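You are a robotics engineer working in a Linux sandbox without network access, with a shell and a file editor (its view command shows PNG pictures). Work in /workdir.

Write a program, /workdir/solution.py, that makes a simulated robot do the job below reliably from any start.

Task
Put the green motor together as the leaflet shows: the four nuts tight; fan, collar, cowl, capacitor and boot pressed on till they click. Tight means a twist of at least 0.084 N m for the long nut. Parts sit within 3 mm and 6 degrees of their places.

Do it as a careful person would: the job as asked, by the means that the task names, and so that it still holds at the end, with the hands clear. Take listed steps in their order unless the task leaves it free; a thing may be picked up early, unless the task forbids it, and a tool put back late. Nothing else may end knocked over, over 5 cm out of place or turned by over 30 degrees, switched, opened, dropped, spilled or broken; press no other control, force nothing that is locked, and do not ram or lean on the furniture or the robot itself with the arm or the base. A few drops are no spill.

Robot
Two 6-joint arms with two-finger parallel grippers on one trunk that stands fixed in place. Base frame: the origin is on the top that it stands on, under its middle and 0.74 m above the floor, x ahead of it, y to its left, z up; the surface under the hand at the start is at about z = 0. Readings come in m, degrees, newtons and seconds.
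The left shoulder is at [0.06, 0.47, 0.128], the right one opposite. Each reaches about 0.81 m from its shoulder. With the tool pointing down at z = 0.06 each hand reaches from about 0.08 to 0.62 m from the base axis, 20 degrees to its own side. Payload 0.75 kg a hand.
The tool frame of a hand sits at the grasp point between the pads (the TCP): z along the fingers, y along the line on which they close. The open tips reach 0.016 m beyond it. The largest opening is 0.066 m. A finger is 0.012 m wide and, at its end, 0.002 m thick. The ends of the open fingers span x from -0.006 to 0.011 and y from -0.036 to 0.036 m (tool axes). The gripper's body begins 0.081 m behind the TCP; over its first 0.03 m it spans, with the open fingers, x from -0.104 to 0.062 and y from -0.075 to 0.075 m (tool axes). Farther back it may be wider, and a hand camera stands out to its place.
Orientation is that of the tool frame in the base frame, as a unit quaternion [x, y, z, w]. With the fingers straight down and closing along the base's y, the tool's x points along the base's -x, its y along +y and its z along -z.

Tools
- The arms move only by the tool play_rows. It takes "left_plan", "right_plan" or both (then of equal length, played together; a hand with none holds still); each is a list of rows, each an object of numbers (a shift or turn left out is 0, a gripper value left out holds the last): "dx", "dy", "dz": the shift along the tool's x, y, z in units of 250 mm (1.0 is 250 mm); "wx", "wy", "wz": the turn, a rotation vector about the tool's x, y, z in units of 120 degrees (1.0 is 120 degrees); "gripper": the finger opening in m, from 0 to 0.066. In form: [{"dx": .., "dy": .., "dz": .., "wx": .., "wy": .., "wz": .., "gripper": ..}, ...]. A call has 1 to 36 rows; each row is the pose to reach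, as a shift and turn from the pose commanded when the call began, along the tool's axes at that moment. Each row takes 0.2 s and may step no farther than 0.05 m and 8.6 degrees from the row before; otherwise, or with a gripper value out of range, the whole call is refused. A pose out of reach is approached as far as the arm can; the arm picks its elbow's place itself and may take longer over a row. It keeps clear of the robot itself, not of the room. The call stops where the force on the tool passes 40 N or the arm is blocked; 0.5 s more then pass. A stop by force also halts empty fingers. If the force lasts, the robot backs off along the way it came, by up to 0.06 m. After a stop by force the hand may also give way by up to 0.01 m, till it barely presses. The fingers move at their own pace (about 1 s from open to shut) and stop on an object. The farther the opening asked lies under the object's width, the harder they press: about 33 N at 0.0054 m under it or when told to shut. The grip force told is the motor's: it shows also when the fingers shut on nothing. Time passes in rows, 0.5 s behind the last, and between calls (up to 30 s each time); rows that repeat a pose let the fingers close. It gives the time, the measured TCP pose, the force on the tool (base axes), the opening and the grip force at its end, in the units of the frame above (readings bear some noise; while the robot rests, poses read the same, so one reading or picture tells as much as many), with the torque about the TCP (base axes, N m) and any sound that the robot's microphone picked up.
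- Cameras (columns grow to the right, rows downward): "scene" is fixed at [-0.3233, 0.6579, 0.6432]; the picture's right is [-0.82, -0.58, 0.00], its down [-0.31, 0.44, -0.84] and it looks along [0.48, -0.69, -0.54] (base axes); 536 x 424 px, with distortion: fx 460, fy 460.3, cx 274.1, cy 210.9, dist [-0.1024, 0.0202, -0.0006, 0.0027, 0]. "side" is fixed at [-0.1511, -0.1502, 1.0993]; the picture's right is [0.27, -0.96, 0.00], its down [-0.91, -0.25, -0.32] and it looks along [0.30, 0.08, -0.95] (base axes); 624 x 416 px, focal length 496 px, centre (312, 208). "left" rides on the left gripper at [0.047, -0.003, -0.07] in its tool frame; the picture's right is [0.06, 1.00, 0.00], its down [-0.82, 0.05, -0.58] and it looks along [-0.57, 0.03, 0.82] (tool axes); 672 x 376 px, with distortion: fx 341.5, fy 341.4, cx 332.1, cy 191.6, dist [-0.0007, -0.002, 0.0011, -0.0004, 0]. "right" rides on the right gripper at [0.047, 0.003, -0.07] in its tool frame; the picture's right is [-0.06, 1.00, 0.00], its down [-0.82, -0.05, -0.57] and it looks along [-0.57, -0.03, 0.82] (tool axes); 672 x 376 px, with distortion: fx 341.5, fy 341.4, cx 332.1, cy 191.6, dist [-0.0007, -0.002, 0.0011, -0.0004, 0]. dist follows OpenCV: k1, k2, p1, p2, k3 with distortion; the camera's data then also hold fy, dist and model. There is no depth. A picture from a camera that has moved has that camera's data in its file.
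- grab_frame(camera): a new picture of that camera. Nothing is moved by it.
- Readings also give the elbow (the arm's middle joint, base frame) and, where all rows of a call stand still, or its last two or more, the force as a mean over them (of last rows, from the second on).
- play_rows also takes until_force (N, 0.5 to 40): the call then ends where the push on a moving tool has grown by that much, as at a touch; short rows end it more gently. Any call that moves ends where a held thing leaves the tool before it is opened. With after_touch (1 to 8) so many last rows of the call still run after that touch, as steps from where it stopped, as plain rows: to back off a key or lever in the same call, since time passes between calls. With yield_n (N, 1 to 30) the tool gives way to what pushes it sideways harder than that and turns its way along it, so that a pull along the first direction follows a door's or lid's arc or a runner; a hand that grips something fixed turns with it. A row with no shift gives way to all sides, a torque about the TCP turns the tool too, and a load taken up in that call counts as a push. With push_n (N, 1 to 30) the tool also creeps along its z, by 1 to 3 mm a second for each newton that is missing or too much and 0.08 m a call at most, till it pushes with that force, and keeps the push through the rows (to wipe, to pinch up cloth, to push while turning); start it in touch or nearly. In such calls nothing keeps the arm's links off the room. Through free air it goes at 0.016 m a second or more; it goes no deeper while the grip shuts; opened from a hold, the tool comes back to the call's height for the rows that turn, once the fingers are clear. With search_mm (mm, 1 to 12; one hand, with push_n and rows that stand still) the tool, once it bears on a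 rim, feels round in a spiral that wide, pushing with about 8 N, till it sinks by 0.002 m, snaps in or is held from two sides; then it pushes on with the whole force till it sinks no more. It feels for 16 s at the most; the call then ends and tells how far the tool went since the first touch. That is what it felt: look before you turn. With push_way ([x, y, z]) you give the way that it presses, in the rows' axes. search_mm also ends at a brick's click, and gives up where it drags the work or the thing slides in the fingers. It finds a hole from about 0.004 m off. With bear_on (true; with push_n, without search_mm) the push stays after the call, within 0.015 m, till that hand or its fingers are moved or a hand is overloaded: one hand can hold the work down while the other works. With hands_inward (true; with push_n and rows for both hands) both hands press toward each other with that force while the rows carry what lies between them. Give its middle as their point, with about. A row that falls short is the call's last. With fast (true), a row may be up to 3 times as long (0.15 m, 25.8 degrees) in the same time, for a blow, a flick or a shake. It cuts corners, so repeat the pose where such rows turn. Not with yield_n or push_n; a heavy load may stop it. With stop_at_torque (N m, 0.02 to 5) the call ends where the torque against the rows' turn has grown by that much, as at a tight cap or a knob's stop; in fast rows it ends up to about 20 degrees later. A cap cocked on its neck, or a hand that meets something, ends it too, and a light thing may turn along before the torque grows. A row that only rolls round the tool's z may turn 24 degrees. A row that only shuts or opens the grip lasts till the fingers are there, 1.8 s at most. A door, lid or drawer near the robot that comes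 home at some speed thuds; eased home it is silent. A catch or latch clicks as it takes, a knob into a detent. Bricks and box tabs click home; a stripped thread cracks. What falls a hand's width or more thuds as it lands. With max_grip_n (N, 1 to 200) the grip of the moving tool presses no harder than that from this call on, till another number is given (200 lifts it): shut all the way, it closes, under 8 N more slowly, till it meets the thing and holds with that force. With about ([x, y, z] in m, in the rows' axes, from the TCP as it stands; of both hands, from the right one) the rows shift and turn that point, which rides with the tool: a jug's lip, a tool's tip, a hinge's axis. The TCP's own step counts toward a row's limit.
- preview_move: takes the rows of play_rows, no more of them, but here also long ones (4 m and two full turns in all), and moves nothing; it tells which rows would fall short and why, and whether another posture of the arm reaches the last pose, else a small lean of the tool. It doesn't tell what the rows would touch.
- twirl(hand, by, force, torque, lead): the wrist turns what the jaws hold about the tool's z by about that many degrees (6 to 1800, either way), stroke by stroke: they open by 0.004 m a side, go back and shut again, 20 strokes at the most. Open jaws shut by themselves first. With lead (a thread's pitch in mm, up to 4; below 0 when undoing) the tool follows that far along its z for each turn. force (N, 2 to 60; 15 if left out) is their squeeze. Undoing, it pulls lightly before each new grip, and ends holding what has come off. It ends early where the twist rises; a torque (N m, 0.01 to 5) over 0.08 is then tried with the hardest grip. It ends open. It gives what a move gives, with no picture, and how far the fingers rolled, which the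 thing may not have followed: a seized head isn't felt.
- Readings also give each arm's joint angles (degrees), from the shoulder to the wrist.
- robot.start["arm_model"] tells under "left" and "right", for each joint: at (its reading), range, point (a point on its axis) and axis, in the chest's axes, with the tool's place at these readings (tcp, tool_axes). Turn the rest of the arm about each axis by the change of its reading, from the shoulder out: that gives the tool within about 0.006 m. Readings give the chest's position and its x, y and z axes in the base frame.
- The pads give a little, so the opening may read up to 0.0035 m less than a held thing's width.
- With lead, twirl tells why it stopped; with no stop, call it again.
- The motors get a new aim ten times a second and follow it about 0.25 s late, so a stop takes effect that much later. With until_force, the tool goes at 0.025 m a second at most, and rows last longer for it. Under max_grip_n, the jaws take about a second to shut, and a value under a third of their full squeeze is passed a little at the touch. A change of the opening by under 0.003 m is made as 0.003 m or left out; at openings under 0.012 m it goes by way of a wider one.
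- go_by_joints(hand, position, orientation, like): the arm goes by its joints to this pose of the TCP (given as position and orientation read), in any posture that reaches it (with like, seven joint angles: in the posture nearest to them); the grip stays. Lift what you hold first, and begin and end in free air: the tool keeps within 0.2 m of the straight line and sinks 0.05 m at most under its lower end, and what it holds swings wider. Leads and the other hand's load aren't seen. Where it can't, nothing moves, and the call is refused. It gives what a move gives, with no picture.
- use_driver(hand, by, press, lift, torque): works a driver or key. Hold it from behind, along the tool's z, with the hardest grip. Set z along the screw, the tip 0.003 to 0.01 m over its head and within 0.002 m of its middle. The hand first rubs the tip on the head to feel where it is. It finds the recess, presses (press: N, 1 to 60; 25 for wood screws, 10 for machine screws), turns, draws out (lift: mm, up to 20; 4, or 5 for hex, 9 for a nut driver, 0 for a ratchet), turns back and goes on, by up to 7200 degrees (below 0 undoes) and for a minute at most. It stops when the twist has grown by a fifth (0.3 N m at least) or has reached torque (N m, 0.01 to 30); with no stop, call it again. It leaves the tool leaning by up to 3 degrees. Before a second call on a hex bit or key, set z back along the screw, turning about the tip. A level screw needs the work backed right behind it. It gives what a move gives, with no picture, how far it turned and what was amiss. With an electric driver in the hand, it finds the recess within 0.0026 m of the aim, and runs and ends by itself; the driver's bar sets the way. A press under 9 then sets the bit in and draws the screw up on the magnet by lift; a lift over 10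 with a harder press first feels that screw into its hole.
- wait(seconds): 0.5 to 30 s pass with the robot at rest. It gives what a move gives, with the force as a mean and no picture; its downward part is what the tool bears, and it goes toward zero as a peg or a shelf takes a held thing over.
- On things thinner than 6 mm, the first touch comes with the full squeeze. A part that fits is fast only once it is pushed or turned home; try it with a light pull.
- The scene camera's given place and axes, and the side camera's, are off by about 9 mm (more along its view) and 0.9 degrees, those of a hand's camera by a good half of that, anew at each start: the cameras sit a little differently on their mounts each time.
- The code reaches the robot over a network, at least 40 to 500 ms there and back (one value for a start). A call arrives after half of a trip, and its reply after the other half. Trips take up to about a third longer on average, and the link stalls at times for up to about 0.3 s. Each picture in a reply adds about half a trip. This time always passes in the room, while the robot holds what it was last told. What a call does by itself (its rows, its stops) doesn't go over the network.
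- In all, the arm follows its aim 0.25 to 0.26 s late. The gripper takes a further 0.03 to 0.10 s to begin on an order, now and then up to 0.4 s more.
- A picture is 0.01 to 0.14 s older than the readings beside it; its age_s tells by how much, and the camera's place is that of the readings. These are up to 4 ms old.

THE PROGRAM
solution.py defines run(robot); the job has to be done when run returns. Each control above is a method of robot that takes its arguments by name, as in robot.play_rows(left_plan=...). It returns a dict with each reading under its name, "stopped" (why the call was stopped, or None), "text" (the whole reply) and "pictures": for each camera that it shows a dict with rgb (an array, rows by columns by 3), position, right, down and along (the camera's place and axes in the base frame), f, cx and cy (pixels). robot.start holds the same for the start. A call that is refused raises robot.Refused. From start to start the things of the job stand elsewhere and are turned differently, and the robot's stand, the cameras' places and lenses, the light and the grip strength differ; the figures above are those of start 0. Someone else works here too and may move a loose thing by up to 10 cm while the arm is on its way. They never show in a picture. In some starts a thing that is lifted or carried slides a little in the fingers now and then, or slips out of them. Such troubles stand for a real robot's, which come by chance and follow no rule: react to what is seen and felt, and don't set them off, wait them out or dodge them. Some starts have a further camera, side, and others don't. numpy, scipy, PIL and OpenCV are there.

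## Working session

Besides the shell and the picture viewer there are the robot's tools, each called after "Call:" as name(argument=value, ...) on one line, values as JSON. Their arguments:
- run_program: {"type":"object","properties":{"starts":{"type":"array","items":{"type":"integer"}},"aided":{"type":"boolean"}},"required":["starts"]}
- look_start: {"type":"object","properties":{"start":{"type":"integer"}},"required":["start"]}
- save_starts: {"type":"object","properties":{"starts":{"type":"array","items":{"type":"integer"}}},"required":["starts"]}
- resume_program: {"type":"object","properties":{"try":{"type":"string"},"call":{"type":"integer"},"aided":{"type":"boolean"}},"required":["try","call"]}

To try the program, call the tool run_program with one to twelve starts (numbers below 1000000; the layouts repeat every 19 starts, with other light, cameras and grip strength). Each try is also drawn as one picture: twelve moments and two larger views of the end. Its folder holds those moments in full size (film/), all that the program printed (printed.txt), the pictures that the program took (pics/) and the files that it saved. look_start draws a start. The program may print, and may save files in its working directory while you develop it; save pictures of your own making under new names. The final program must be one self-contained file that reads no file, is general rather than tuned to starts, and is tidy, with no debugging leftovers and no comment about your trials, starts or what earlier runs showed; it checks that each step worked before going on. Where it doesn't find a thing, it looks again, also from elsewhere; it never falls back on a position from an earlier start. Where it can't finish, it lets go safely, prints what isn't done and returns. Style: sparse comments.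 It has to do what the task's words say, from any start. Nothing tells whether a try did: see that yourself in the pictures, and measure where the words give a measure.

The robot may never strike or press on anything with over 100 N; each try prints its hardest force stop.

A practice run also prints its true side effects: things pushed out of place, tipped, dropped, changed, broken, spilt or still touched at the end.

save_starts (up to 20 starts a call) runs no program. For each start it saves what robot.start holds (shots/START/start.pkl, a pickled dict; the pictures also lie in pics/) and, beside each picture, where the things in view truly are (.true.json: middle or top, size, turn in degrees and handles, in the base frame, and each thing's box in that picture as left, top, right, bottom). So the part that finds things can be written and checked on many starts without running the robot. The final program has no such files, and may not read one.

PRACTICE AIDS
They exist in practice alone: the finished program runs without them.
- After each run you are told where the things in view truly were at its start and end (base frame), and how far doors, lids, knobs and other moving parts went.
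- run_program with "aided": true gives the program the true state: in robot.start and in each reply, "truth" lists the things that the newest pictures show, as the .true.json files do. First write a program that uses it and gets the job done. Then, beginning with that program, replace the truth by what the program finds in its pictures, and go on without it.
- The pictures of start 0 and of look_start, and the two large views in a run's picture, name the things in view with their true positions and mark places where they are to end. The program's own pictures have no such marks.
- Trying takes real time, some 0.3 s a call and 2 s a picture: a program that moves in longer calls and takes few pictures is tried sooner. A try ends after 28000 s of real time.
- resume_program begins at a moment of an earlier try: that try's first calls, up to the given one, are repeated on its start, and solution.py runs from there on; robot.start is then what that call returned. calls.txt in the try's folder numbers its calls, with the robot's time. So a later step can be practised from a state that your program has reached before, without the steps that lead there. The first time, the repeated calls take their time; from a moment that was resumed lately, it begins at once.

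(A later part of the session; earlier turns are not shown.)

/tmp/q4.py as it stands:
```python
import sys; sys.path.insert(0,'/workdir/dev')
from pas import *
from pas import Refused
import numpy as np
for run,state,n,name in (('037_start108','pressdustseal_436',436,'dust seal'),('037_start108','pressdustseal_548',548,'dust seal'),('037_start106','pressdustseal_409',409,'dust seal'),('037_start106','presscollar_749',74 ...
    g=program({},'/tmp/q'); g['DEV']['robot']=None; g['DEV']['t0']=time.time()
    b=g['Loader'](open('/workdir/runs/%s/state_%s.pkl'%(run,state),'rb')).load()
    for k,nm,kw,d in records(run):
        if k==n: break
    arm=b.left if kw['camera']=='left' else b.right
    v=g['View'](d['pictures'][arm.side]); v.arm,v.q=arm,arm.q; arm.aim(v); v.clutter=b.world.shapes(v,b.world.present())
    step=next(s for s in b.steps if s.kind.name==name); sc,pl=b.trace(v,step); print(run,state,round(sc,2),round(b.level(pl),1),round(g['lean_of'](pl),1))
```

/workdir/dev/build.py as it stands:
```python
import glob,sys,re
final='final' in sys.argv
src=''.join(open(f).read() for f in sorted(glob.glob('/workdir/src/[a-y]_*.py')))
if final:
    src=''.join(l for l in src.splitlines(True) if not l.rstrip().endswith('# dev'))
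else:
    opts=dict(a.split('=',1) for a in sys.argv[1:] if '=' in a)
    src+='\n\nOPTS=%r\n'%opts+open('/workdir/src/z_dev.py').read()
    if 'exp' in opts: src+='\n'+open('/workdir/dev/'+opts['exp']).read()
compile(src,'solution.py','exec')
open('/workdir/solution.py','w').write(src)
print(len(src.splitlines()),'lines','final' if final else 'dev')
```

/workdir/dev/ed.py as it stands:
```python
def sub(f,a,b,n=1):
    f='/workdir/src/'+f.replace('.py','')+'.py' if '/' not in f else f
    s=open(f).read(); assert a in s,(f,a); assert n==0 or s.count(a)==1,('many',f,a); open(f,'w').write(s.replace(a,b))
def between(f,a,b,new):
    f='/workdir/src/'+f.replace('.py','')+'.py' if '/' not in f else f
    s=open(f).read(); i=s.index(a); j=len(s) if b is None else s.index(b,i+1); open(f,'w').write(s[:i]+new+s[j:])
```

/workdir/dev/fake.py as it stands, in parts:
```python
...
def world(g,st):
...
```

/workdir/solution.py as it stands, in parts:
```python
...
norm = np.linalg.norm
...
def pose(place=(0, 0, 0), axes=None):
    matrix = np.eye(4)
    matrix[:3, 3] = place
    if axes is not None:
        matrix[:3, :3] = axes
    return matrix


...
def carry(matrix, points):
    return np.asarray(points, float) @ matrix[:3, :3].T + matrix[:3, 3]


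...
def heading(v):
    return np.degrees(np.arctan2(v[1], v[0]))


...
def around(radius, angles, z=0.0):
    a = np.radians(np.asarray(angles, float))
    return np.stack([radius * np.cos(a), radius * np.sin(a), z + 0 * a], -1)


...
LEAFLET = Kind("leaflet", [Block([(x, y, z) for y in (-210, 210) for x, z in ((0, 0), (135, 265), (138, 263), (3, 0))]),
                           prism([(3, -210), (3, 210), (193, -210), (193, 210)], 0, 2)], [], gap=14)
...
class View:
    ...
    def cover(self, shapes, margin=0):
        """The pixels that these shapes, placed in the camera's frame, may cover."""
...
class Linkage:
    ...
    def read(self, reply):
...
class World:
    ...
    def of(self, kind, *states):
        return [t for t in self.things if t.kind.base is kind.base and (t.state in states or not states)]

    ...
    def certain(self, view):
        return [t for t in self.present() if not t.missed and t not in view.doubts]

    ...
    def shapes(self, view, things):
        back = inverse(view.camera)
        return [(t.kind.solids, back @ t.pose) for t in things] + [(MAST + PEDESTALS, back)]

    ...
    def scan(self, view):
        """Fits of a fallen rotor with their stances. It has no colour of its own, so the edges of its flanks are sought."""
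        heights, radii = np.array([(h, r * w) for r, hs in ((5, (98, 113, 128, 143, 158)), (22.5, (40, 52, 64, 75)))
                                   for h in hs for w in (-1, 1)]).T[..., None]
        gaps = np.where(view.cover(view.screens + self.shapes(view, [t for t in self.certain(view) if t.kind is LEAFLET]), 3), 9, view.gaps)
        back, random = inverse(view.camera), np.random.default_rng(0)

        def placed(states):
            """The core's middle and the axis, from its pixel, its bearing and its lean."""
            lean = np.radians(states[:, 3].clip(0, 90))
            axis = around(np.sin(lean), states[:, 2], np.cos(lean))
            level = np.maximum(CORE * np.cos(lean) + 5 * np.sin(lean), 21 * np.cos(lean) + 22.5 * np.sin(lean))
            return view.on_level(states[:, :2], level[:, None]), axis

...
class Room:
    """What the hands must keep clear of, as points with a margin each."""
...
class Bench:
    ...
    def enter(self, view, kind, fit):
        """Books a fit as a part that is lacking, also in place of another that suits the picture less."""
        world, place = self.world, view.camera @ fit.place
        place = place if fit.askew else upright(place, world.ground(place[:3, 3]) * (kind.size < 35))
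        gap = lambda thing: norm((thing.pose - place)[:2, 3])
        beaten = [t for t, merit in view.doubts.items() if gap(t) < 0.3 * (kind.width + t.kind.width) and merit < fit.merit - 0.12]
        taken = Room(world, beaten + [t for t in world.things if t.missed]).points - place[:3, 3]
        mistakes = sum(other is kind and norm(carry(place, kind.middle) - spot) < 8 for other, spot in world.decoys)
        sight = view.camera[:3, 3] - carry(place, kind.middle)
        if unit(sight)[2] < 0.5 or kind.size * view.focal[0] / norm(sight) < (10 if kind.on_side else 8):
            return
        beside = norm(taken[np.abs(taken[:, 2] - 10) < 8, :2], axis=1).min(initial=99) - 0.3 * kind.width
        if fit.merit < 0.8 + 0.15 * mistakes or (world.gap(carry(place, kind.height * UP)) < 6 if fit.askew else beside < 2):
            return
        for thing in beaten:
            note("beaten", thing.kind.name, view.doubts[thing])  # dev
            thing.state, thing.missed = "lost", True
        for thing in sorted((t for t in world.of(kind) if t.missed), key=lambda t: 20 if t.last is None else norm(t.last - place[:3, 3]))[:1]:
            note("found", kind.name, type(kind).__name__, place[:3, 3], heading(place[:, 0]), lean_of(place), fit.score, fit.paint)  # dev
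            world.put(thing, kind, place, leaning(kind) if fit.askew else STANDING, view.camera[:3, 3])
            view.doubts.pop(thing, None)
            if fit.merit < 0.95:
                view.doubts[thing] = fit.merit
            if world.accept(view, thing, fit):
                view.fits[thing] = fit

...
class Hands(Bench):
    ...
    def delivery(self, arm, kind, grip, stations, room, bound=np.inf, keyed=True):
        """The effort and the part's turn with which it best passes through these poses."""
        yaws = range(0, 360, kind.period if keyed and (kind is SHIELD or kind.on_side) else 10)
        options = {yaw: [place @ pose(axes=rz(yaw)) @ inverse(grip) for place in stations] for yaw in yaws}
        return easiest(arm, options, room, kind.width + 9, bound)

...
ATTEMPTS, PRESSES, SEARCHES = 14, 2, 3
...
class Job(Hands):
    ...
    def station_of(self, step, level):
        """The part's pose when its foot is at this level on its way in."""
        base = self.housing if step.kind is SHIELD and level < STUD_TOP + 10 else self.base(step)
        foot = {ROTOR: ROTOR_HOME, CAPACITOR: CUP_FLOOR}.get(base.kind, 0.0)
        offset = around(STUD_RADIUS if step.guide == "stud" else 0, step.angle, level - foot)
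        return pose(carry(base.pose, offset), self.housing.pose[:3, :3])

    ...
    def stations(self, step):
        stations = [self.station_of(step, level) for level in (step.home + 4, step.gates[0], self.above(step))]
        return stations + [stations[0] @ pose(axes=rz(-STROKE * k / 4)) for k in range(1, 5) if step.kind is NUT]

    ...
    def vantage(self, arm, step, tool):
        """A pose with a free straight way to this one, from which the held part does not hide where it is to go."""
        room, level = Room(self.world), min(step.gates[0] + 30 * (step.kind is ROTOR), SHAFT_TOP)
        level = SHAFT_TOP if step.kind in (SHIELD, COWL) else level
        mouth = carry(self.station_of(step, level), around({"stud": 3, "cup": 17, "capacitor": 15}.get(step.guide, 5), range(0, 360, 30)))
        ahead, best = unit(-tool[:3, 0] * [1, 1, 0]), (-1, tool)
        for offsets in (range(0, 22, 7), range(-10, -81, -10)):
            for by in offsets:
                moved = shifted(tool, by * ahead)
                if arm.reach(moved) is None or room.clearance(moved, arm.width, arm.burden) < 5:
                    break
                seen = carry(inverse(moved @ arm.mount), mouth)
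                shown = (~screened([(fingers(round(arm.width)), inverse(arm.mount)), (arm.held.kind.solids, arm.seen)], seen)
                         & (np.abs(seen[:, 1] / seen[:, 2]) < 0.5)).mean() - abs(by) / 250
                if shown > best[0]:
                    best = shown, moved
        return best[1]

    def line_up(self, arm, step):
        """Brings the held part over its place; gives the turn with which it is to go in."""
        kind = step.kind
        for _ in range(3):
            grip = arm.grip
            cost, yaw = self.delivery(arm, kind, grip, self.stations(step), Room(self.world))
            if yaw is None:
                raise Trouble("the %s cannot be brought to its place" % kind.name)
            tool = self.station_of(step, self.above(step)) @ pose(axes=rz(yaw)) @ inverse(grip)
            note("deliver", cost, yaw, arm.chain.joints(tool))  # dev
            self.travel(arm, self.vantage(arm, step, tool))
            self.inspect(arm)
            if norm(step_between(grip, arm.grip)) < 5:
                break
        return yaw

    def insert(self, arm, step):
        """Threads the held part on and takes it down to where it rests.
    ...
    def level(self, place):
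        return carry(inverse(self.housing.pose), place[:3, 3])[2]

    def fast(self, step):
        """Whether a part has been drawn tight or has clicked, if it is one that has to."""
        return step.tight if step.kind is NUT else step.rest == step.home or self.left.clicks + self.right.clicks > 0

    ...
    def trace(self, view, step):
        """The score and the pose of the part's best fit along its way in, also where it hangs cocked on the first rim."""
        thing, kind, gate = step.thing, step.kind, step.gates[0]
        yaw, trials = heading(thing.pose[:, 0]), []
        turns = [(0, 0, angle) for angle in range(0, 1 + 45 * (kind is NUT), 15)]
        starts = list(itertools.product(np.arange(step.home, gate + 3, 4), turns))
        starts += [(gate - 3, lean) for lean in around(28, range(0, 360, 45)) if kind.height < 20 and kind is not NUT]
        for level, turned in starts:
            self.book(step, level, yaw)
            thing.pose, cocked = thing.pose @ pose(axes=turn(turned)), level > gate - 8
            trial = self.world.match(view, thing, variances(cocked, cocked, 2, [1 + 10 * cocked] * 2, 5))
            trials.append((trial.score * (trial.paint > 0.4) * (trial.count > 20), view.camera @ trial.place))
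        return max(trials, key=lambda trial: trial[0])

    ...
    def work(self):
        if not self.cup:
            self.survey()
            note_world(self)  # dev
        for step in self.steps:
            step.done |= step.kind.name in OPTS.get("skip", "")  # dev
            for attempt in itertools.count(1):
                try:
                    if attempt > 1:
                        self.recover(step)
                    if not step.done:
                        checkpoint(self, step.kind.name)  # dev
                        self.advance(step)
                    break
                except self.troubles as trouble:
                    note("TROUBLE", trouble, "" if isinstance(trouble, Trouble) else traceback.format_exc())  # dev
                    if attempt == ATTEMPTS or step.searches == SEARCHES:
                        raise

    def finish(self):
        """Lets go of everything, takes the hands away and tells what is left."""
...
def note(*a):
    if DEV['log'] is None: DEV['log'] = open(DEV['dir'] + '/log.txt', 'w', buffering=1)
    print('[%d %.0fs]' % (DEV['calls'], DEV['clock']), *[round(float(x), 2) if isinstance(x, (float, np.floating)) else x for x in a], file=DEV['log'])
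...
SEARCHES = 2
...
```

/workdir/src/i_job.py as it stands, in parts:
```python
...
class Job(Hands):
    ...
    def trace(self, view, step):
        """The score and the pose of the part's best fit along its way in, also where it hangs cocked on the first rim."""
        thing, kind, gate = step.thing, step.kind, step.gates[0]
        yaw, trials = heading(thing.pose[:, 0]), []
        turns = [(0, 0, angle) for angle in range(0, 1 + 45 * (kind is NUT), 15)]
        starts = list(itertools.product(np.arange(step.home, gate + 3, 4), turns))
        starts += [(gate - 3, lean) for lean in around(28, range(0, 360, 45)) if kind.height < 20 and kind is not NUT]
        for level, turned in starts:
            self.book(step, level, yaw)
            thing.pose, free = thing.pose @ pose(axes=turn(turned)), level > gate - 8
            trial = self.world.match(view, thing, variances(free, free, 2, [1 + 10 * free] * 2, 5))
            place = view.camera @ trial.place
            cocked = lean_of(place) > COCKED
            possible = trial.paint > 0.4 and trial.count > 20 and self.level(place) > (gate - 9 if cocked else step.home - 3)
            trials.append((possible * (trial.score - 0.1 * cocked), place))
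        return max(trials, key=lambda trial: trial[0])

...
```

```bash
cd /workdir; export OMP_NUM_THREADS=1 OPENBLAS_NUM_THREADS=1; grep "truth red" runs/037_start106/log.txt | cut -c1-120; python - <<'E'
import sys; sys.path.insert(0,'dev')
from ed import *
sub('i_job','''                    if attempt == ATTEMPTS or step.searches == SEARCHES:
                        raise
''','''                    if attempt == ATTEMPTS or step.searches == SEARCHES:
                        raise
                    print("Trying again:", trouble)
''')
E
python dev/build.py final; python -m pyflakes solution.py 2>&1 | head; grep -n "note\|checkpoint\|OPTS\|traceback\|open(" solution.py; awk 'length>140' solution.py | wc -l; grep -n "#" solution.py; cat src/b_shapes.py src/d_view.py
```

```text
[715 811s]   truth red fan collar [140, -21, 188] z [0.184, 0.193] yaw -94.0 tilt 179 
[717 814s]   truth red fan collar [140, -20, 181] z [0.177, 0.186] yaw -94.0 tilt 179 
[722 821s]   truth red fan collar [140, -20, 173] z [0.169, 0.178] yaw -95.0 tilt 180 
[749 858s]   truth red fan collar [140, -20, 173] z [0.169, 0.178] yaw -95.0 tilt 180 
[771 891s]   truth red fan collar [140, -20, 173] z [0.169, 0.178] yaw -95.0 tilt 180 
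[781 912s]   truth red fan collar [141, -21, 199] z [0.195, 0.204] yaw -94.0 tilt 180 
[1031 1108s]   truth red fan collar [140, -19, 187] z [0.183, 0.192] yaw 73.0 tilt 0 
[1033 1111s]   truth red fan collar [140, -19, 177] z [0.172, 0.182] yaw 73.0 tilt 1 
[1038 1117s]   truth red fan collar [140, -20, 175] z [0.17, 0.179] yaw 75.0 tilt 0 
[1055 1141s]   truth red fan collar [140, -20, 173] z [0.169, 0.178] yaw 75.0 tilt 0 
2589 lines final
python3.13: No module named pyflakes
1
27:# ---------------------------------------------------------------- geometry
117:# ---------------------------------------------------------------- kinematics
186:# ---------------------------------------------------------------- shapes
364:# ---------------------------------------------------------------- the hand and the parts
539:# The radius and the height of the tops on which a fallen part may stay.
542:# The collar looks the same either way up, but clicks only one way.
547:# ---------------------------------------------------------------- pictures
550:# hue, its tolerance, and the ramps of saturation and brightness
810:# ---------------------------------------------------------------- what is where
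1193:# ---------------------------------------------------------------- moving
1547:# ---------------------------------------------------------------- looking about
1875:# ---------------------------------------------------------------- taking and putting down
2183:# ---------------------------------------------------------------- the job


# ---------------------------------------------------------------- shapes

class Lathe:
    """A turned solid. The profile runs from below outward, up and back inward.

    Corners that carry a third value show as a line even where they are no outline.
    """

    def __init__(self, *profile, at=(0, 0), seen=True):
        self.at = np.array([at[0], at[1], 0.0])
        self.corners = np.array([p[:2] for p in profile], float)
        self.sharp = np.array([len(p) > 2 for p in profile])
        self.runs = np.roll(self.corners, -1, 0) - self.corners
        self.normals = unit(self.runs[:, ::-1] * [1, -1])
        self.hull = np.vstack([around(r, range(0, 360, 15), z) for r, z in self.corners]) + self.at
        self.seen = seen

    def lines(self, eye, gap):
        """Points, tangents and outward directions of what the eye would see as lines."""
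        eye = eye - self.at
        found = []
        for i, (r, z) in enumerate(self.corners):
            before, after = self.normals[i - 1], self.normals[i]
            if r > 0:
                angles = np.linspace(0, 360, int(np.clip(2 * np.pi * r / gap, 14, 90)), endpoint=False)
                out = around(1, angles)
                facing = [n[0] * (out @ eye - r) + n[1] * (eye[2] - z) > 0 for n in (before, after)]
                keep = facing[0] | facing[1] if self.sharp[i] else facing[0] ^ facing[1]
                middle = unit(before + after)
                found.append([(r * out + z * UP)[keep], around(1, angles + 90)[keep],
                              (middle[0] * out + middle[1] * UP)[keep]])
            length = norm(self.runs[i])
            if after[0] > 0.2 and length > 1.2 * gap:
                cosine = (r - after[1] * (eye[2] - z) / after[0]) / max(norm(eye[:2]), 1e-6)
                if abs(cosine) < 1:
                    count = int(min(length / gap, 24))
                    along = self.corners[i] + np.outer((np.arange(count) + 0.5) / count, self.runs[i])
                    for way in (-1, 1):
                        out = around(1, heading(eye) + way * np.degrees(np.arccos(cosine)))
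                        basis = np.array([out, UP])
                        found.append([along @ basis, np.tile(unit(self.runs[i]) @ basis, (count, 1)),
                                      np.tile(after @ basis, (count, 1))])
        points, tangents, outward = (np.vstack(column) for column in zip(*found))
        return points + self.at, tangents, outward

    def hides(self, points, eye):
        p, d = (points - self.at)[:, None], (eye - points)[:, None]
        (r, z), (dr, dz) = self.corners.T, self.runs.T
        dz = np.where(dz == 0, 1e-3, dz)
        u, v = (p[..., 2] - z) / dz, d[..., 2] / dz
        r0, r1 = r + u * dr, v * dr
        a = (d[..., :2] ** 2).sum(-1) - r1 ** 2
        b = (d[..., :2] * p[..., :2]).sum(-1) - r0 * r1
        square = b * b - a * ((p[..., :2] ** 2).sum(-1) - r0 ** 2)
        hit = np.zeros(square.shape, bool)
        for way in (-1, 1):
            t = (way * np.sqrt(np.abs(square)) - b) / np.where(a == 0, 1e-9, a)
            hit |= (square > 0) & (t > 0) & (t < 1) & (np.abs(u + t * v - 0.5) <= 0.5)
        return hit.any(1)

    def skin(self, gap):
        rings = []
        for corner, run in zip(self.corners, self.runs):
            for share in np.linspace(0, 1, int(norm(run) / gap) + 1, endpoint=False):
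                r, z = corner + share * run
                rings.append(around(r, np.linspace(0, 360, int(6.3 * r / gap) + 3, endpoint=False), z))
        return np.vstack(rings) + self.at


class Block:
    """A convex solid, given by its corners."""

    def __init__(self, corners, seen=True):
        hull = ConvexHull(np.asarray(corners, float))
        self.corners = hull.points[hull.vertices]
        self.faces = hull.points[hull.simplices]
        self.planes = np.unique(hull.equations.round(6), axis=0)
        share = np.linspace(0, 1, 12)[:, None, None, None]
        self.hull = (share * self.faces + (1 - share) * np.roll(self.faces, 1, 1)).reshape(-1, 3)
        self.edges = []
        for i, neighbours in enumerate(hull.neighbors):
            for k, j in enumerate(neighbours):
                if j > i and hull.equations[i, :3] @ hull.equations[j, :3] < 0.999:
                    ends = hull.points[np.delete(hull.simplices[i], k)]
                    self.edges.append((ends, hull.equations[[i, j]]))
        self.seen = seen

    def lines(self, eye, gap):
        found = [[np.zeros((0, 3))] * 3]
        for (start, end), planes in self.edges:
            if (planes[:, :3] @ eye + planes[:, 3] > 0).any():
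                count = int(min(norm(end - start) / gap, 24))
                share = (np.arange(count) + 1) / (count + 1)
                found.append([start + np.outer(share, end - start), np.tile(unit(end - start), (count, 1)),
                              np.tile(unit(planes[:, :3].sum(0)), (count, 1))])
        return tuple(np.vstack(column) for column in zip(*found))

    def hides(self, points, eye):
        height = points @ self.planes[:, :3].T + self.planes[:, 3]
        slope = (eye - points) @ self.planes[:, :3].T
        t = -height / np.where(slope == 0, 1e-9, slope)
        return np.where(slope < 0, t, 0).max(1).clip(0) < np.where(slope >= 0, t, 1).min(1).clip(None, 1)

    def skin(self, gap):
        points = []
        for a, b, c in self.faces:
            count = int(max(norm(a - b), norm(b - c), norm(c - a)) / gap) + 1
            u, v = np.triu_indices(count + 1)
            points.append(a + np.outer(v / count, b - a) + np.outer(u / count, c - b))
        return np.vstack(points)

    def distance(self, points):
        return (self.planes[:, :3] @ points.T + self.planes[:, 3:]).max(0)


class Wire:
    """Straight lines that hide nothing."""
    seen = True

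    def __init__(self, corners, pairs):
        share = np.linspace(0.08, 0.85, 12)
        self.points = np.vstack([corners[a] + np.outer(share, corners[b] - corners[a]) for a, b in pairs])
        self.tangents = np.repeat([unit(corners[b] - corners[a]) for a, b in pairs], len(share), 0)
        self.outward = unit(self.points - corners.mean(0))

    def lines(self, eye, gap):
        return self.points, self.tangents, self.outward

    def hides(self, points, eye):
        return np.zeros(len(points), bool)


class Turned:
    """A solid in another pose."""

    def __init__(self, solid, place):
        self.solid, self.place, self.back = solid, place, inverse(place)
        self.seen, self.hull = solid.seen, carry(place, solid.hull)

    def lines(self, eye, gap):
        points, tangents, outward = self.solid.lines(carry(self.back, eye), gap)
        return carry(self.place, points), tangents @ self.back[:3, :3], outward @ self.back[:3, :3]

    def hides(self, points, eye):
        return self.solid.hides(carry(self.back, points), carry(self.back, eye))

    def skin(self, gap):
        return carry(self.place, self.solid.skin(gap))


def prism(corners, low, high, seen=True):
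    return Block([(x, y, z) for x, y, *_ in corners for z in (low, high)], seen)


def box(half_x, half_y, low, high, seen=True):
    return prism([(a * half_x, b * half_y) for a in (-1, 1) for b in (-1, 1)], low, high, seen)


def outline(solids, eye, gap):
    """The lines of these solids that they do not hide themselves."""
    found = [s.lines(eye, gap) for s in solids if s.seen]
    points, tangents, outward = (np.vstack(column) for column in zip(*found))
    keep = ~hidden(solids, points + 0.15 * outward, eye)
    return points[keep], tangents[keep], outward[keep]


def hidden(solids, points, eye):
    out = np.zeros(len(points), bool)
    for solid in solids:
        out |= solid.hides(points, eye)
    return out


def cloud(solids, gap):
    points = np.vstack([solid.skin(gap) for solid in solids])
    return points[np.unique(np.rint(points / (0.7 * gap)), axis=0, return_index=True)[1]]


# ---------------------------------------------------------------- pictures

BENCH_TINT = np.array([0.95, 1.0, 1.05])
# hue, its tolerance, and the ramps of saturation and brightness
COLOURS = {"copper": (20, 8, (0.3, 0.5), (0.3, 0.5)), "green": (147, 22, (0.14, 0.24), (0.2, 0.4)),
           "wood": (30, 7, (0.2, 0.3), (0.5, 0.7)), "yellow": (56, 15, (0.2, 0.38), (0.9, 1.2)),
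           "brass": (45, 12, (0.06, 0.2), (0.4, 0.6)), "red": (2, 10, (0.25, 0.4), (0.7, 1.0)),
           "pink": (2, 16, (0.08, 0.2), (0.6, 0.9)), "blue": (220, 12, (0.28, 0.42), (0.7, 1.0)),
           "white": (0, 180, (0.3, 0.2), (1.15, 1.35)), "black": (0, 180, (0.5, 0.35), (0.92, 0.72)),
           "steel": (0, 180, (0.3, 0.18), (0.95, 1.25)), "grey": (0, 180, (0.35, 0.25), (0.5, 0.7)),
           "gleam": (68, 25, (0.02, 0.07), (0.95, 1.15))}


def on_bench(points):
    return (np.abs(points[..., 0] - 155) < 295) & (np.abs(points[..., 1]) < 535)


class View:
    """One picture with its lens. Points are given in the camera's own frame."""

    def __init__(self, picture):
        self.rgb = np.asarray(picture["rgb"])
        self.size = np.array(self.rgb.shape[1::-1])
        self.focal = np.array([picture["f"], picture.get("fy", picture["f"])], float)
        self.centre = np.array([picture["cx"], picture["cy"]], float)
        self.lens = np.array(picture.get("dist", [0] * 5), float)
        axes = np.array([picture["right"], picture["down"], picture["along"]], float).T
        self.told = pose(1000 * np.asarray(picture["position"]), Rotation.from_matrix(axes).as_matrix())
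        self.camera = self.told
        self.screens, self.clutter, self.fits, self.doubts = [], [], {}, {}

    def bend(self, flat):
        x, y = flat[..., 0], flat[..., 1]
        k1, k2, p1, p2, k3 = self.lens
        r = np.minimum(x * x + y * y, 2.0)
        gain = 1 + r * (k1 + r * (k2 + r * k3))
        return np.stack([x * gain + 2 * p1 * x * y + p2 * (r + 2 * x * x),
                         y * gain + p1 * (r + 2 * y * y) + 2 * p2 * x * y], -1)

    def project(self, points):
        return self.bend(points[..., :2] / np.maximum(points[..., 2:], 1e-3)) * self.focal + self.centre

    def pixels(self, points):
        """Where points of the base frame show."""
        return self.project(carry(inverse(self.camera), points))

    def rays(self, pixels):
        bent = (np.asarray(pixels, float) - self.centre) / self.focal
        flat = bent
        for _ in range(6):
            flat = flat + bent - self.bend(flat)
        return unit(np.concatenate([flat, np.ones_like(flat[..., :1])], -1)) @ self.camera[:3, :3].T

    def on_level(self, pixels, z):
        rays, eye = self.rays(pixels), self.camera[:3, 3]
        return eye + rays * (z - eye[2]) / np.minimum(rays[..., 2:], -1e-3)

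    def inside(self, pixels, margin=3):
        return ((pixels > margin) & (pixels < self.size - 1 - margin)).all(-1)

    @property
    @lru_cache(1)
    def image(self):
        return cv2.GaussianBlur(self.rgb.astype(np.float32), (0, 0), 0.7)

    def sample(self, pixels):
        grid = np.asarray(pixels, np.float32)
        grid = grid[None] if grid.ndim == 2 else grid
        values = cv2.remap(self.image, grid[..., 0], grid[..., 1], cv2.INTER_LINEAR, borderMode=cv2.BORDER_REPLICATE)
        return values.reshape(np.shape(pixels)[:-1] + (3,))

    @property
    @lru_cache(1)
    def gaps(self):
        """For twelve directions, each pixel's distance from the nearest edge that runs that way."""
        grey = self.image.mean(-1, keepdims=True)
        layers = np.dstack([grey, 1.4 * (self.image - grey)])
        dx, dy = cv2.Sobel(layers, -1, 1, 0), cv2.Sobel(layers, -1, 0, 1)
        best = (dx ** 2 + dy ** 2).argmax(-1)[..., None]
        slope = np.concatenate([np.take_along_axis(d, best, -1) for d in (dx, dy)], -1)
        lines = cv2.Canny(slope[..., 0].astype(np.int16), slope[..., 1].astype(np.int16), 20, 36, L2gradient=True) > 0
        bins = [direction_bins(slope, shift) for shift in (-1, 0, 1)]
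        return np.array([cv2.distanceTransform(np.uint8(~(lines & np.any([b == k for b in bins], 0))), cv2.DIST_L2, 3)
                         for k in range(12)])

    def cover(self, shapes, margin=0):
        """The pixels that these shapes, placed in the camera's frame, may cover."""
        mask = np.zeros(self.rgb.shape[:2], np.uint8)
        for solids, place in shapes:
            for solid in solids:
                points = carry(place, solid.hull)
                points = points[points[:, 2] > 0.25 * norm(points, axis=1)]
                if len(points) > 2:
                    cv2.fillConvexPoly(mask, cv2.convexHull(np.rint(self.project(points)).astype(np.int32)), 1)
        return cv2.dilate(mask, np.ones((2 * margin + 1,) * 2)) > 0

    @property
    @lru_cache(1)
    def tones(self):
        """Hue, saturation and brightness, taken against the bench top."""
        rows, columns = np.mgrid[:self.size[1], :self.size[0]].astype(np.float32)
        grid = np.dstack([columns, rows])[4::8, 4::8]
        floor = self.on_level(grid, 0)
        bare = ~self.cover(self.screens, 4)[4::8, 4::8] & on_bench(floor)
        values = self.image[4::8, 4::8] + 1
        bare &= np.ptp(values, axis=-1) < 0.3 * values.max(-1)
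        bare &= ~self.cover(self.clutter)[4::8, 4::8]
        if bare.sum() < 40:
            bare[:] = True
        values = np.log(values[bare])
        x, y = columns / len(rows[0]) - 0.5, rows / len(rows[0]) - 0.3
        terms = np.dstack([1 + 0 * x, x, y, x * x, x * y, y * y])
        known, level = terms[4::8, 4::8][bare], values.mean(1)
        base, surface = np.median(level), np.zeros(6)
        for _ in range(5):
            weight = 1 / (1 + ((level - base - known @ surface) / 0.07) ** 2) ** 2
            surface = np.linalg.solve(known.T @ (weight[:, None] * known) + 0.1 * np.eye(6),
                                      known.T @ (weight * (level - base)))
        cast = np.average(values - level[:, None], 0, weight) - np.log(BENCH_TINT)
        light = np.exp(np.float32(base) + (terms @ np.float32(surface)).clip(-0.3, 0.3))
        return cv2.split(cv2.cvtColor(self.image / light[..., None] / np.float32(np.exp(cast)), cv2.COLOR_RGB2HSV))

    @lru_cache(12)
    def colour(self, name):
        """How well each pixel suits a colour, from 0 to 1. A pale gleam right beside brass is brass too."""
        hue, saturation, brightness = self.tones
        middle, width, (s0, s1), (b0, b1) = COLOURS[name]
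        suits = ramp(np.abs(wrap(hue - middle)), width + 6, width) * ramp(saturation, s0, s1) * ramp(brightness, b0, b1)
        return np.maximum(suits, self.colour("gleam") * cv2.dilate(suits, np.ones((7, 7)))) if name == "brass" else suits

    def edges(self, pixels, normals, reach, pitch=0.5):
        """Offsets along the normals at which the colour changes across them, and how strongly."""
        half = int(np.ceil(reach / pitch)) + 2
        steps = pitch * np.arange(-half, half + 1)
        line = pixels[:, None] + steps[None, :, None] * normals[:, None]
        beside = (normals[:, ::-1] * [1, -1])[:, None]
        one, middle, other = (self.sample(line + k * beside) for k in (-1, 0, 1))
        profile = (one + middle + other) / 3
        across = contrast((profile[:, 2:] - profile[:, :-2]) / (2 * pitch))
        strength = np.sqrt(np.maximum(across - 2 * contrast((one - other)[:, 1:-1] / 2), 0))
        low, mid, high = across[:, :-2] ** 0.5, across[:, 1:-1] ** 0.5, across[:, 2:] ** 0.5
        peak = (mid > low) & (mid >= high) & (strength[:, 1:-1] > 1.5)
        offsets = steps[2:-2] + 0.5 * pitch * (low - high) / np.minimum(low - 2 * mid + high, -1e-6)
        return np.where(peak, offsets, 0), np.where(peak, strength[:, 1:-1], 0)

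    def trace(self, solids, place, others=(), spacing=3.5):
        """The visible lines of a shape: its own points, their pixels and the outward normals there."""
        eye = inverse(place)[:3, 3]
        points, tangents, outward = outline(solids, eye, spacing * norm(eye) / self.focal[0])
        seen = carry(place, points)
        pixels = self.project(seen)
        along = unit(self.project(carry(place, points + 0.1 * tangents)) - pixels)
        normals = along[:, ::-1] * [1, -1]
        side = ((self.project(carry(place, points + 0.1 * outward)) - pixels) * normals).sum(1)
        normals *= np.where(side < 0, -1, 1)[:, None]
        keep = self.inside(pixels) & (seen[:, 2] > 10)
        keep[keep] = ~screened(others, carry(place, points + 0.15 * outward)[keep])
        return points[keep], pixels[keep], normals[keep], keep.mean()


def direction_bins(normals, shift=0.0):
    return np.rint(np.arctan2(normals[..., 1], normals[..., 0]) * 12 / np.pi + shift).astype(int) % 12


def ramp(value, low, high):
    return np.clip((value - low) / (high - low), 0, 1)


def contrast(change):
    grey = change.mean(-1)
    return grey ** 2 + 2 * ((change - grey[..., None]) ** 2).sum(-1)


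def screened(others, points):
    """Which points of the camera's frame lie behind these shapes."""
    out = np.zeros(len(points), bool)
    for solids, place in others:
        back = inverse(place)
        out |= hidden(solids, carry(back, points), back[:3, 3])
    return out


class Fit:
    """A shape fitted to the edges of a picture.

    place is its pose in the camera's frame; spread is the covariance of a step in its own axes.
    """

    def __init__(self, view, solids, place, spread, reach=4.0, others=(), start=None):
        self.view, self.solids, self.others = view, solids, others
        self.guess, self.place = place, place if start is None else start
        self.score, self.count, self.share, self.swell = 0.0, 0, 0.0, 0.0
        prior = np.zeros((7, 7))
        prior[:6, :6] = np.linalg.inv(spread + 1e-6 * np.eye(6))
        prior[6, 6] = 0.25 ** -2
        while self.settle(prior, reach) and reach > 1.6:
            reach = max(1.6, 0.6 * reach)

    def settle(self, prior, reach):
        points, pixels, normals, self.share = self.view.trace(self.solids, self.place, self.others)
        self.points, self.count = points, len(points)
        if self.count < 10:
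            self.score = 0.0
            return False
        offsets, strength = self.view.edges(pixels, normals, reach + 1)
        merit = strength / (strength + 8)
        slopes = np.array([((self.view.project(carry(nudged(self.place, n), points)) - pixels) * normals).sum(1)
                           for n in np.eye(6) * 0.05]).T / 0.05
        slopes = np.c_[slopes, np.ones(self.count)]
        start = np.r_[step_between(self.guess, self.place), 0]
        step = np.r_[np.zeros(6), self.swell]
        worth = min(1.0, 40 / self.count) / 0.5 ** 2
        for width in reach * np.array([0.7, 0.6, 0.5, 0.45, 0.45]):
            miss = offsets - (slopes @ step)[:, None]
            likely = merit * np.exp(-0.5 * (miss / width) ** 2)
            best = np.arange(self.count), likely.argmax(1)
            weight = worth * likely[best] / (likely[best] + 0.15)
            normal = slopes.T @ (weight[:, None] * slopes)
            pull = slopes.T @ (weight * offsets[best])
            step = np.linalg.solve(normal + prior, pull - prior @ start)
        self.hits = (np.abs(offsets[best] - slopes @ step) < 0.9) & (strength[best] > 2)
        self.score = float(np.mean(np.where(self.hits, strength[best] / (strength[best] + 1), 0)))
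        self.place, self.swell = nudged(self.place, step[:6]), step[6]
        pull = pull - normal[:, :6] @ step[:6]
        gain = normal[:6, 6] / (normal[6, 6] + prior[6, 6])
        self.information = normal[:6, :6] - np.outer(gain, normal[6, :6])
        self.pull = pull[:6] - gain * pull[6]
        return True


def search(view, solids, place, spread, others=(), paint=None, count=500):
    """Samples poses round a doubtful one; gives the merit and the pose that suits edges and colours best."""
    points, pixels, normals, _ = view.trace(solids, place, others, spacing=4.0)
    if len(points) < 8:
        return 0.0, place
    random = np.random.default_rng(0)
    chosen = random.permutation(len(points))[:160]
    points, pixels, bins = points[chosen], pixels[chosen], direction_bins(normals[chosen])

    def shown(steps, points):
        moved = points + steps[:, None, :3] + np.cross(np.radians(steps[:, None, 3:]), points)
        where = np.rint(view.project(carry(place, moved))).astype(int).clip(0, view.size - 1)
        return where[..., 1], where[..., 0]

    def rate(steps, width):
        merit = np.exp(-0.5 * (view.gaps[(bins, *shown(steps, points))] / width) ** 2).sum(1) / (len(points) + 4)
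        for colour, spots in paint or ():
            merit += 0.6 * view.colour(colour)[shown(steps, spots)].mean(1) / len(paint)
        return merit - 0.004 * ((steps @ prior) * steps).sum(1)

    slopes = np.array([(view.project(carry(nudged(place, n), points)) - pixels).ravel() for n in 0.05 * np.eye(6)])
    stiffness = slopes @ slopes.T / 0.05 ** 2 / len(points)
    prior = np.linalg.inv(spread + 1e-6 * np.eye(6))
    doubt = np.sqrt(np.trace(stiffness @ spread))
    steps = random.normal(size=(4 * count, 6)) @ np.linalg.cholesky(spread + 1e-6 * np.eye(6)).T
    for width in np.geomspace(np.clip(doubt / 4, 1.5, 6), 1.0, 3 + int(min(doubt / 4, 5))):
        merit = np.concatenate([rate(batch, width) for batch in np.array_split(steps, len(steps) // 300 + 1)])
        best = steps[np.argsort(-merit)[:count // 20]]
        scatter = np.linalg.cholesky(np.linalg.inv(4 * prior + stiffness / (0.7 * width) ** 2))
        steps = np.vstack([best, np.repeat(best, 20, 0) + random.normal(size=(20 * len(best), 6)) @ scatter.T])
    return merit.max(), nudged(place, best[0])
```

```bash
cd /workdir; export OMP_NUM_THREADS=1 OPENBLAS_NUM_THREADS=1; python - <<'E'
import sys; sys.path.insert(0,'dev')
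from ed import *
sub('i_job','''        yaw, trials = heading(thing.pose[:, 0]), []
''','''        yaw, clicked, trials = heading(thing.pose[:, 0]), step.rest > step.home and self.fast(step), []
''')
sub('i_job','''            possible = trial.paint > 0.4 and trial.count > 20 and self.level(place) > (gate - 9 if cocked else step.home - 3)
            trials.append((possible * (trial.score - 0.1 * cocked), place))
''','''            possible = self.level(place) > gate - 9 and not clicked if cocked else self.level(place) > step.home - 3
            trials.append(((trial.score - 0.1 * cocked) * (possible and trial.paint > 0.4 and trial.count > 20), place))
''')
sub('e_world','''        gaps = np.where(view.cover(view.screens + self.shapes(view, [t for t in self.certain(view) if t.kind is LEAFLET]), 3), 9, view.gaps)
''','''        gaps = np.where(view.cover(view.screens + self.shapes(view, self.of(LEAFLET)), 3), 9, view.gaps)
''')
E
python dev/build.py final; awk 'length>134 {print FILENAME": "FNR": "length}' solution.py; python - <<'E'
import ast,re,collections
s=open('/workdir/solution.py').read(); t=ast.parse(s)
words=collections.Counter(re.findall(r'[A-Za-z_]\w*',s))
names={n.name for n in ast.walk(t) if isinstance(n,(ast.FunctionDef,ast.ClassDef))}|{n.id for n in ast.walk(t) if isinstance(n,ast.Name)}|{n.attr for n in ast.walk(t) if isinstance(n,ast.Attribute) and isinstance(n.ctx,ast.Store)}
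print([n for n in names if words[n]==1])
for f in ast.walk(t):
    if isinstance(f,ast.FunctionDef):
        st={n.id for n in ast.walk(f) if isinstance(n,ast.Name) and isinstance(n.ctx,ast.Store)}|{a.arg for a in f.args.args}; ld={n.id for n in ast.walk(f) if isinstance(n,ast.Name) and isinstance(n.ctx,ast.Load)}
        u=st-ld-{'_','self'}
        if u: print(f.name,u)
E
(timeout 400 python /tmp/q4.py 2>&1 | tail) & (timeout 400 python dev/fake.py 9 2>&1 | tail -3); wait
```

```text
2589 lines final
solution.py: 1703: 142
solution.py: 2288: 138
solution.py: 2470: 135
['ValueError', 'object', 'LYING', 'INVERTED', 'dict']
lines {'eye', 'gap'}
hides {'eye'}
line_up {'cost'}
037_start108 pressdustseal_436 0.52 180.1 36.9
037_start108 pressdustseal_548 0.69 174.6 14.2
037_start106 pressdustseal_409 0.69 174.8 24.5
037_start106 presscollar_749 0.58 173.7 27.6
037_start108 pressboot_824 0.81 102.2 10.3
The motor is put together.
9 calls 398 sim 555 cpu 48 roto:L10/0.4 slin:L20/7.4 bear:L10/6.6 end:L0/2.7 nut:L0/4.5 nut:L0/4.5 nut:L0/4.6 nut:R0/8.2 dust:R28/10.1 spac:R20/4.2 fan:R20/2.7 coll:R0/3.0 cowl:R0/0.4 capa:R10/1.1 boot:R0/3.3
```

```bash
cd /workdir; export OMP_NUM_THREADS=1 OPENBLAS_NUM_THREADS=1; sed -n '1703p;2288p;2470p' solution.py; python - <<'E'
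import sys; sys.path.insert(0,'dev')
from ed import *
sub('i_job','cost, yaw = self.delivery(arm, kind, grip, self.stations(step), Room(self.world))','_, yaw = self.delivery(arm, kind, grip, self.stations(step), Room(self.world))')
sub('i_job','note("deliver", cost, yaw','note("deliver", _, yaw')
sub('g_scene','''        for thing in sorted((t for t in world.of(kind) if t.missed), key=lambda t: 20 if t.last is None else norm(t.last - place[:3, 3]))[:1]:
''','''        away = lambda thing: 20 if thing.last is None else norm(thing.last - place[:3, 3])
        for thing in sorted((t for t in world.of(kind) if t.missed), key=away)[:1]:
''')
sub('i_job','''        mouth = carry(self.station_of(step, level), around({"stud": 3, "cup": 17, "capacitor": 15}.get(step.guide, 5), range(0, 360, 30)))
''','''        radius = {"stud": 3, "cup": 17, "capacitor": 15}.get(step.guide, 5)
        mouth = carry(self.station_of(step, level), around(radius, range(0, 360, 30)))
''')
E
timeout 300 python dev/fake.py 10 2>&1 | tail -2; python dev/build.py final; python -c "
import solution"; cp solution.py /tmp/final_038.py; rm -rf /tmp/src_038; cp -r src /tmp/src_038
```

```text
        for thing in sorted((t for t in world.of(kind) if t.missed), key=lambda t: 20 if t.last is None else norm(t.last - place[:3, 3]))[:1]:
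        mouth = carry(self.station_of(step, level), around({"stud": 3, "cup": 17, "capacitor": 15}.get(step.guide, 5), range(0, 360, 30)))
        options = {yaw: [backed(tool, HOVER)] + [thing.pose @ pose(axes=rz(-STROKE * k / 4)) @ grasp_at(NUT, yaw, 0) for k in range(5)]
The motor is put together.
10 calls 645 sim 610 cpu 62 roto:R20/1.7 slin:R10/5.2 DRAG  bear:R10/4.6 end:L10/4.2 nut:L0/3.9 RELAY nut:R0/4.2 nut:L0/4.2 RELAY nut:R0/4.2 dust:R10/5.7 spac:R0/3.1 fan:R0/1.8 coll:R10/4.7 cowl:R0/0.5 capa:R10/1.9 boot:R0/3.9
2591 lines final
```

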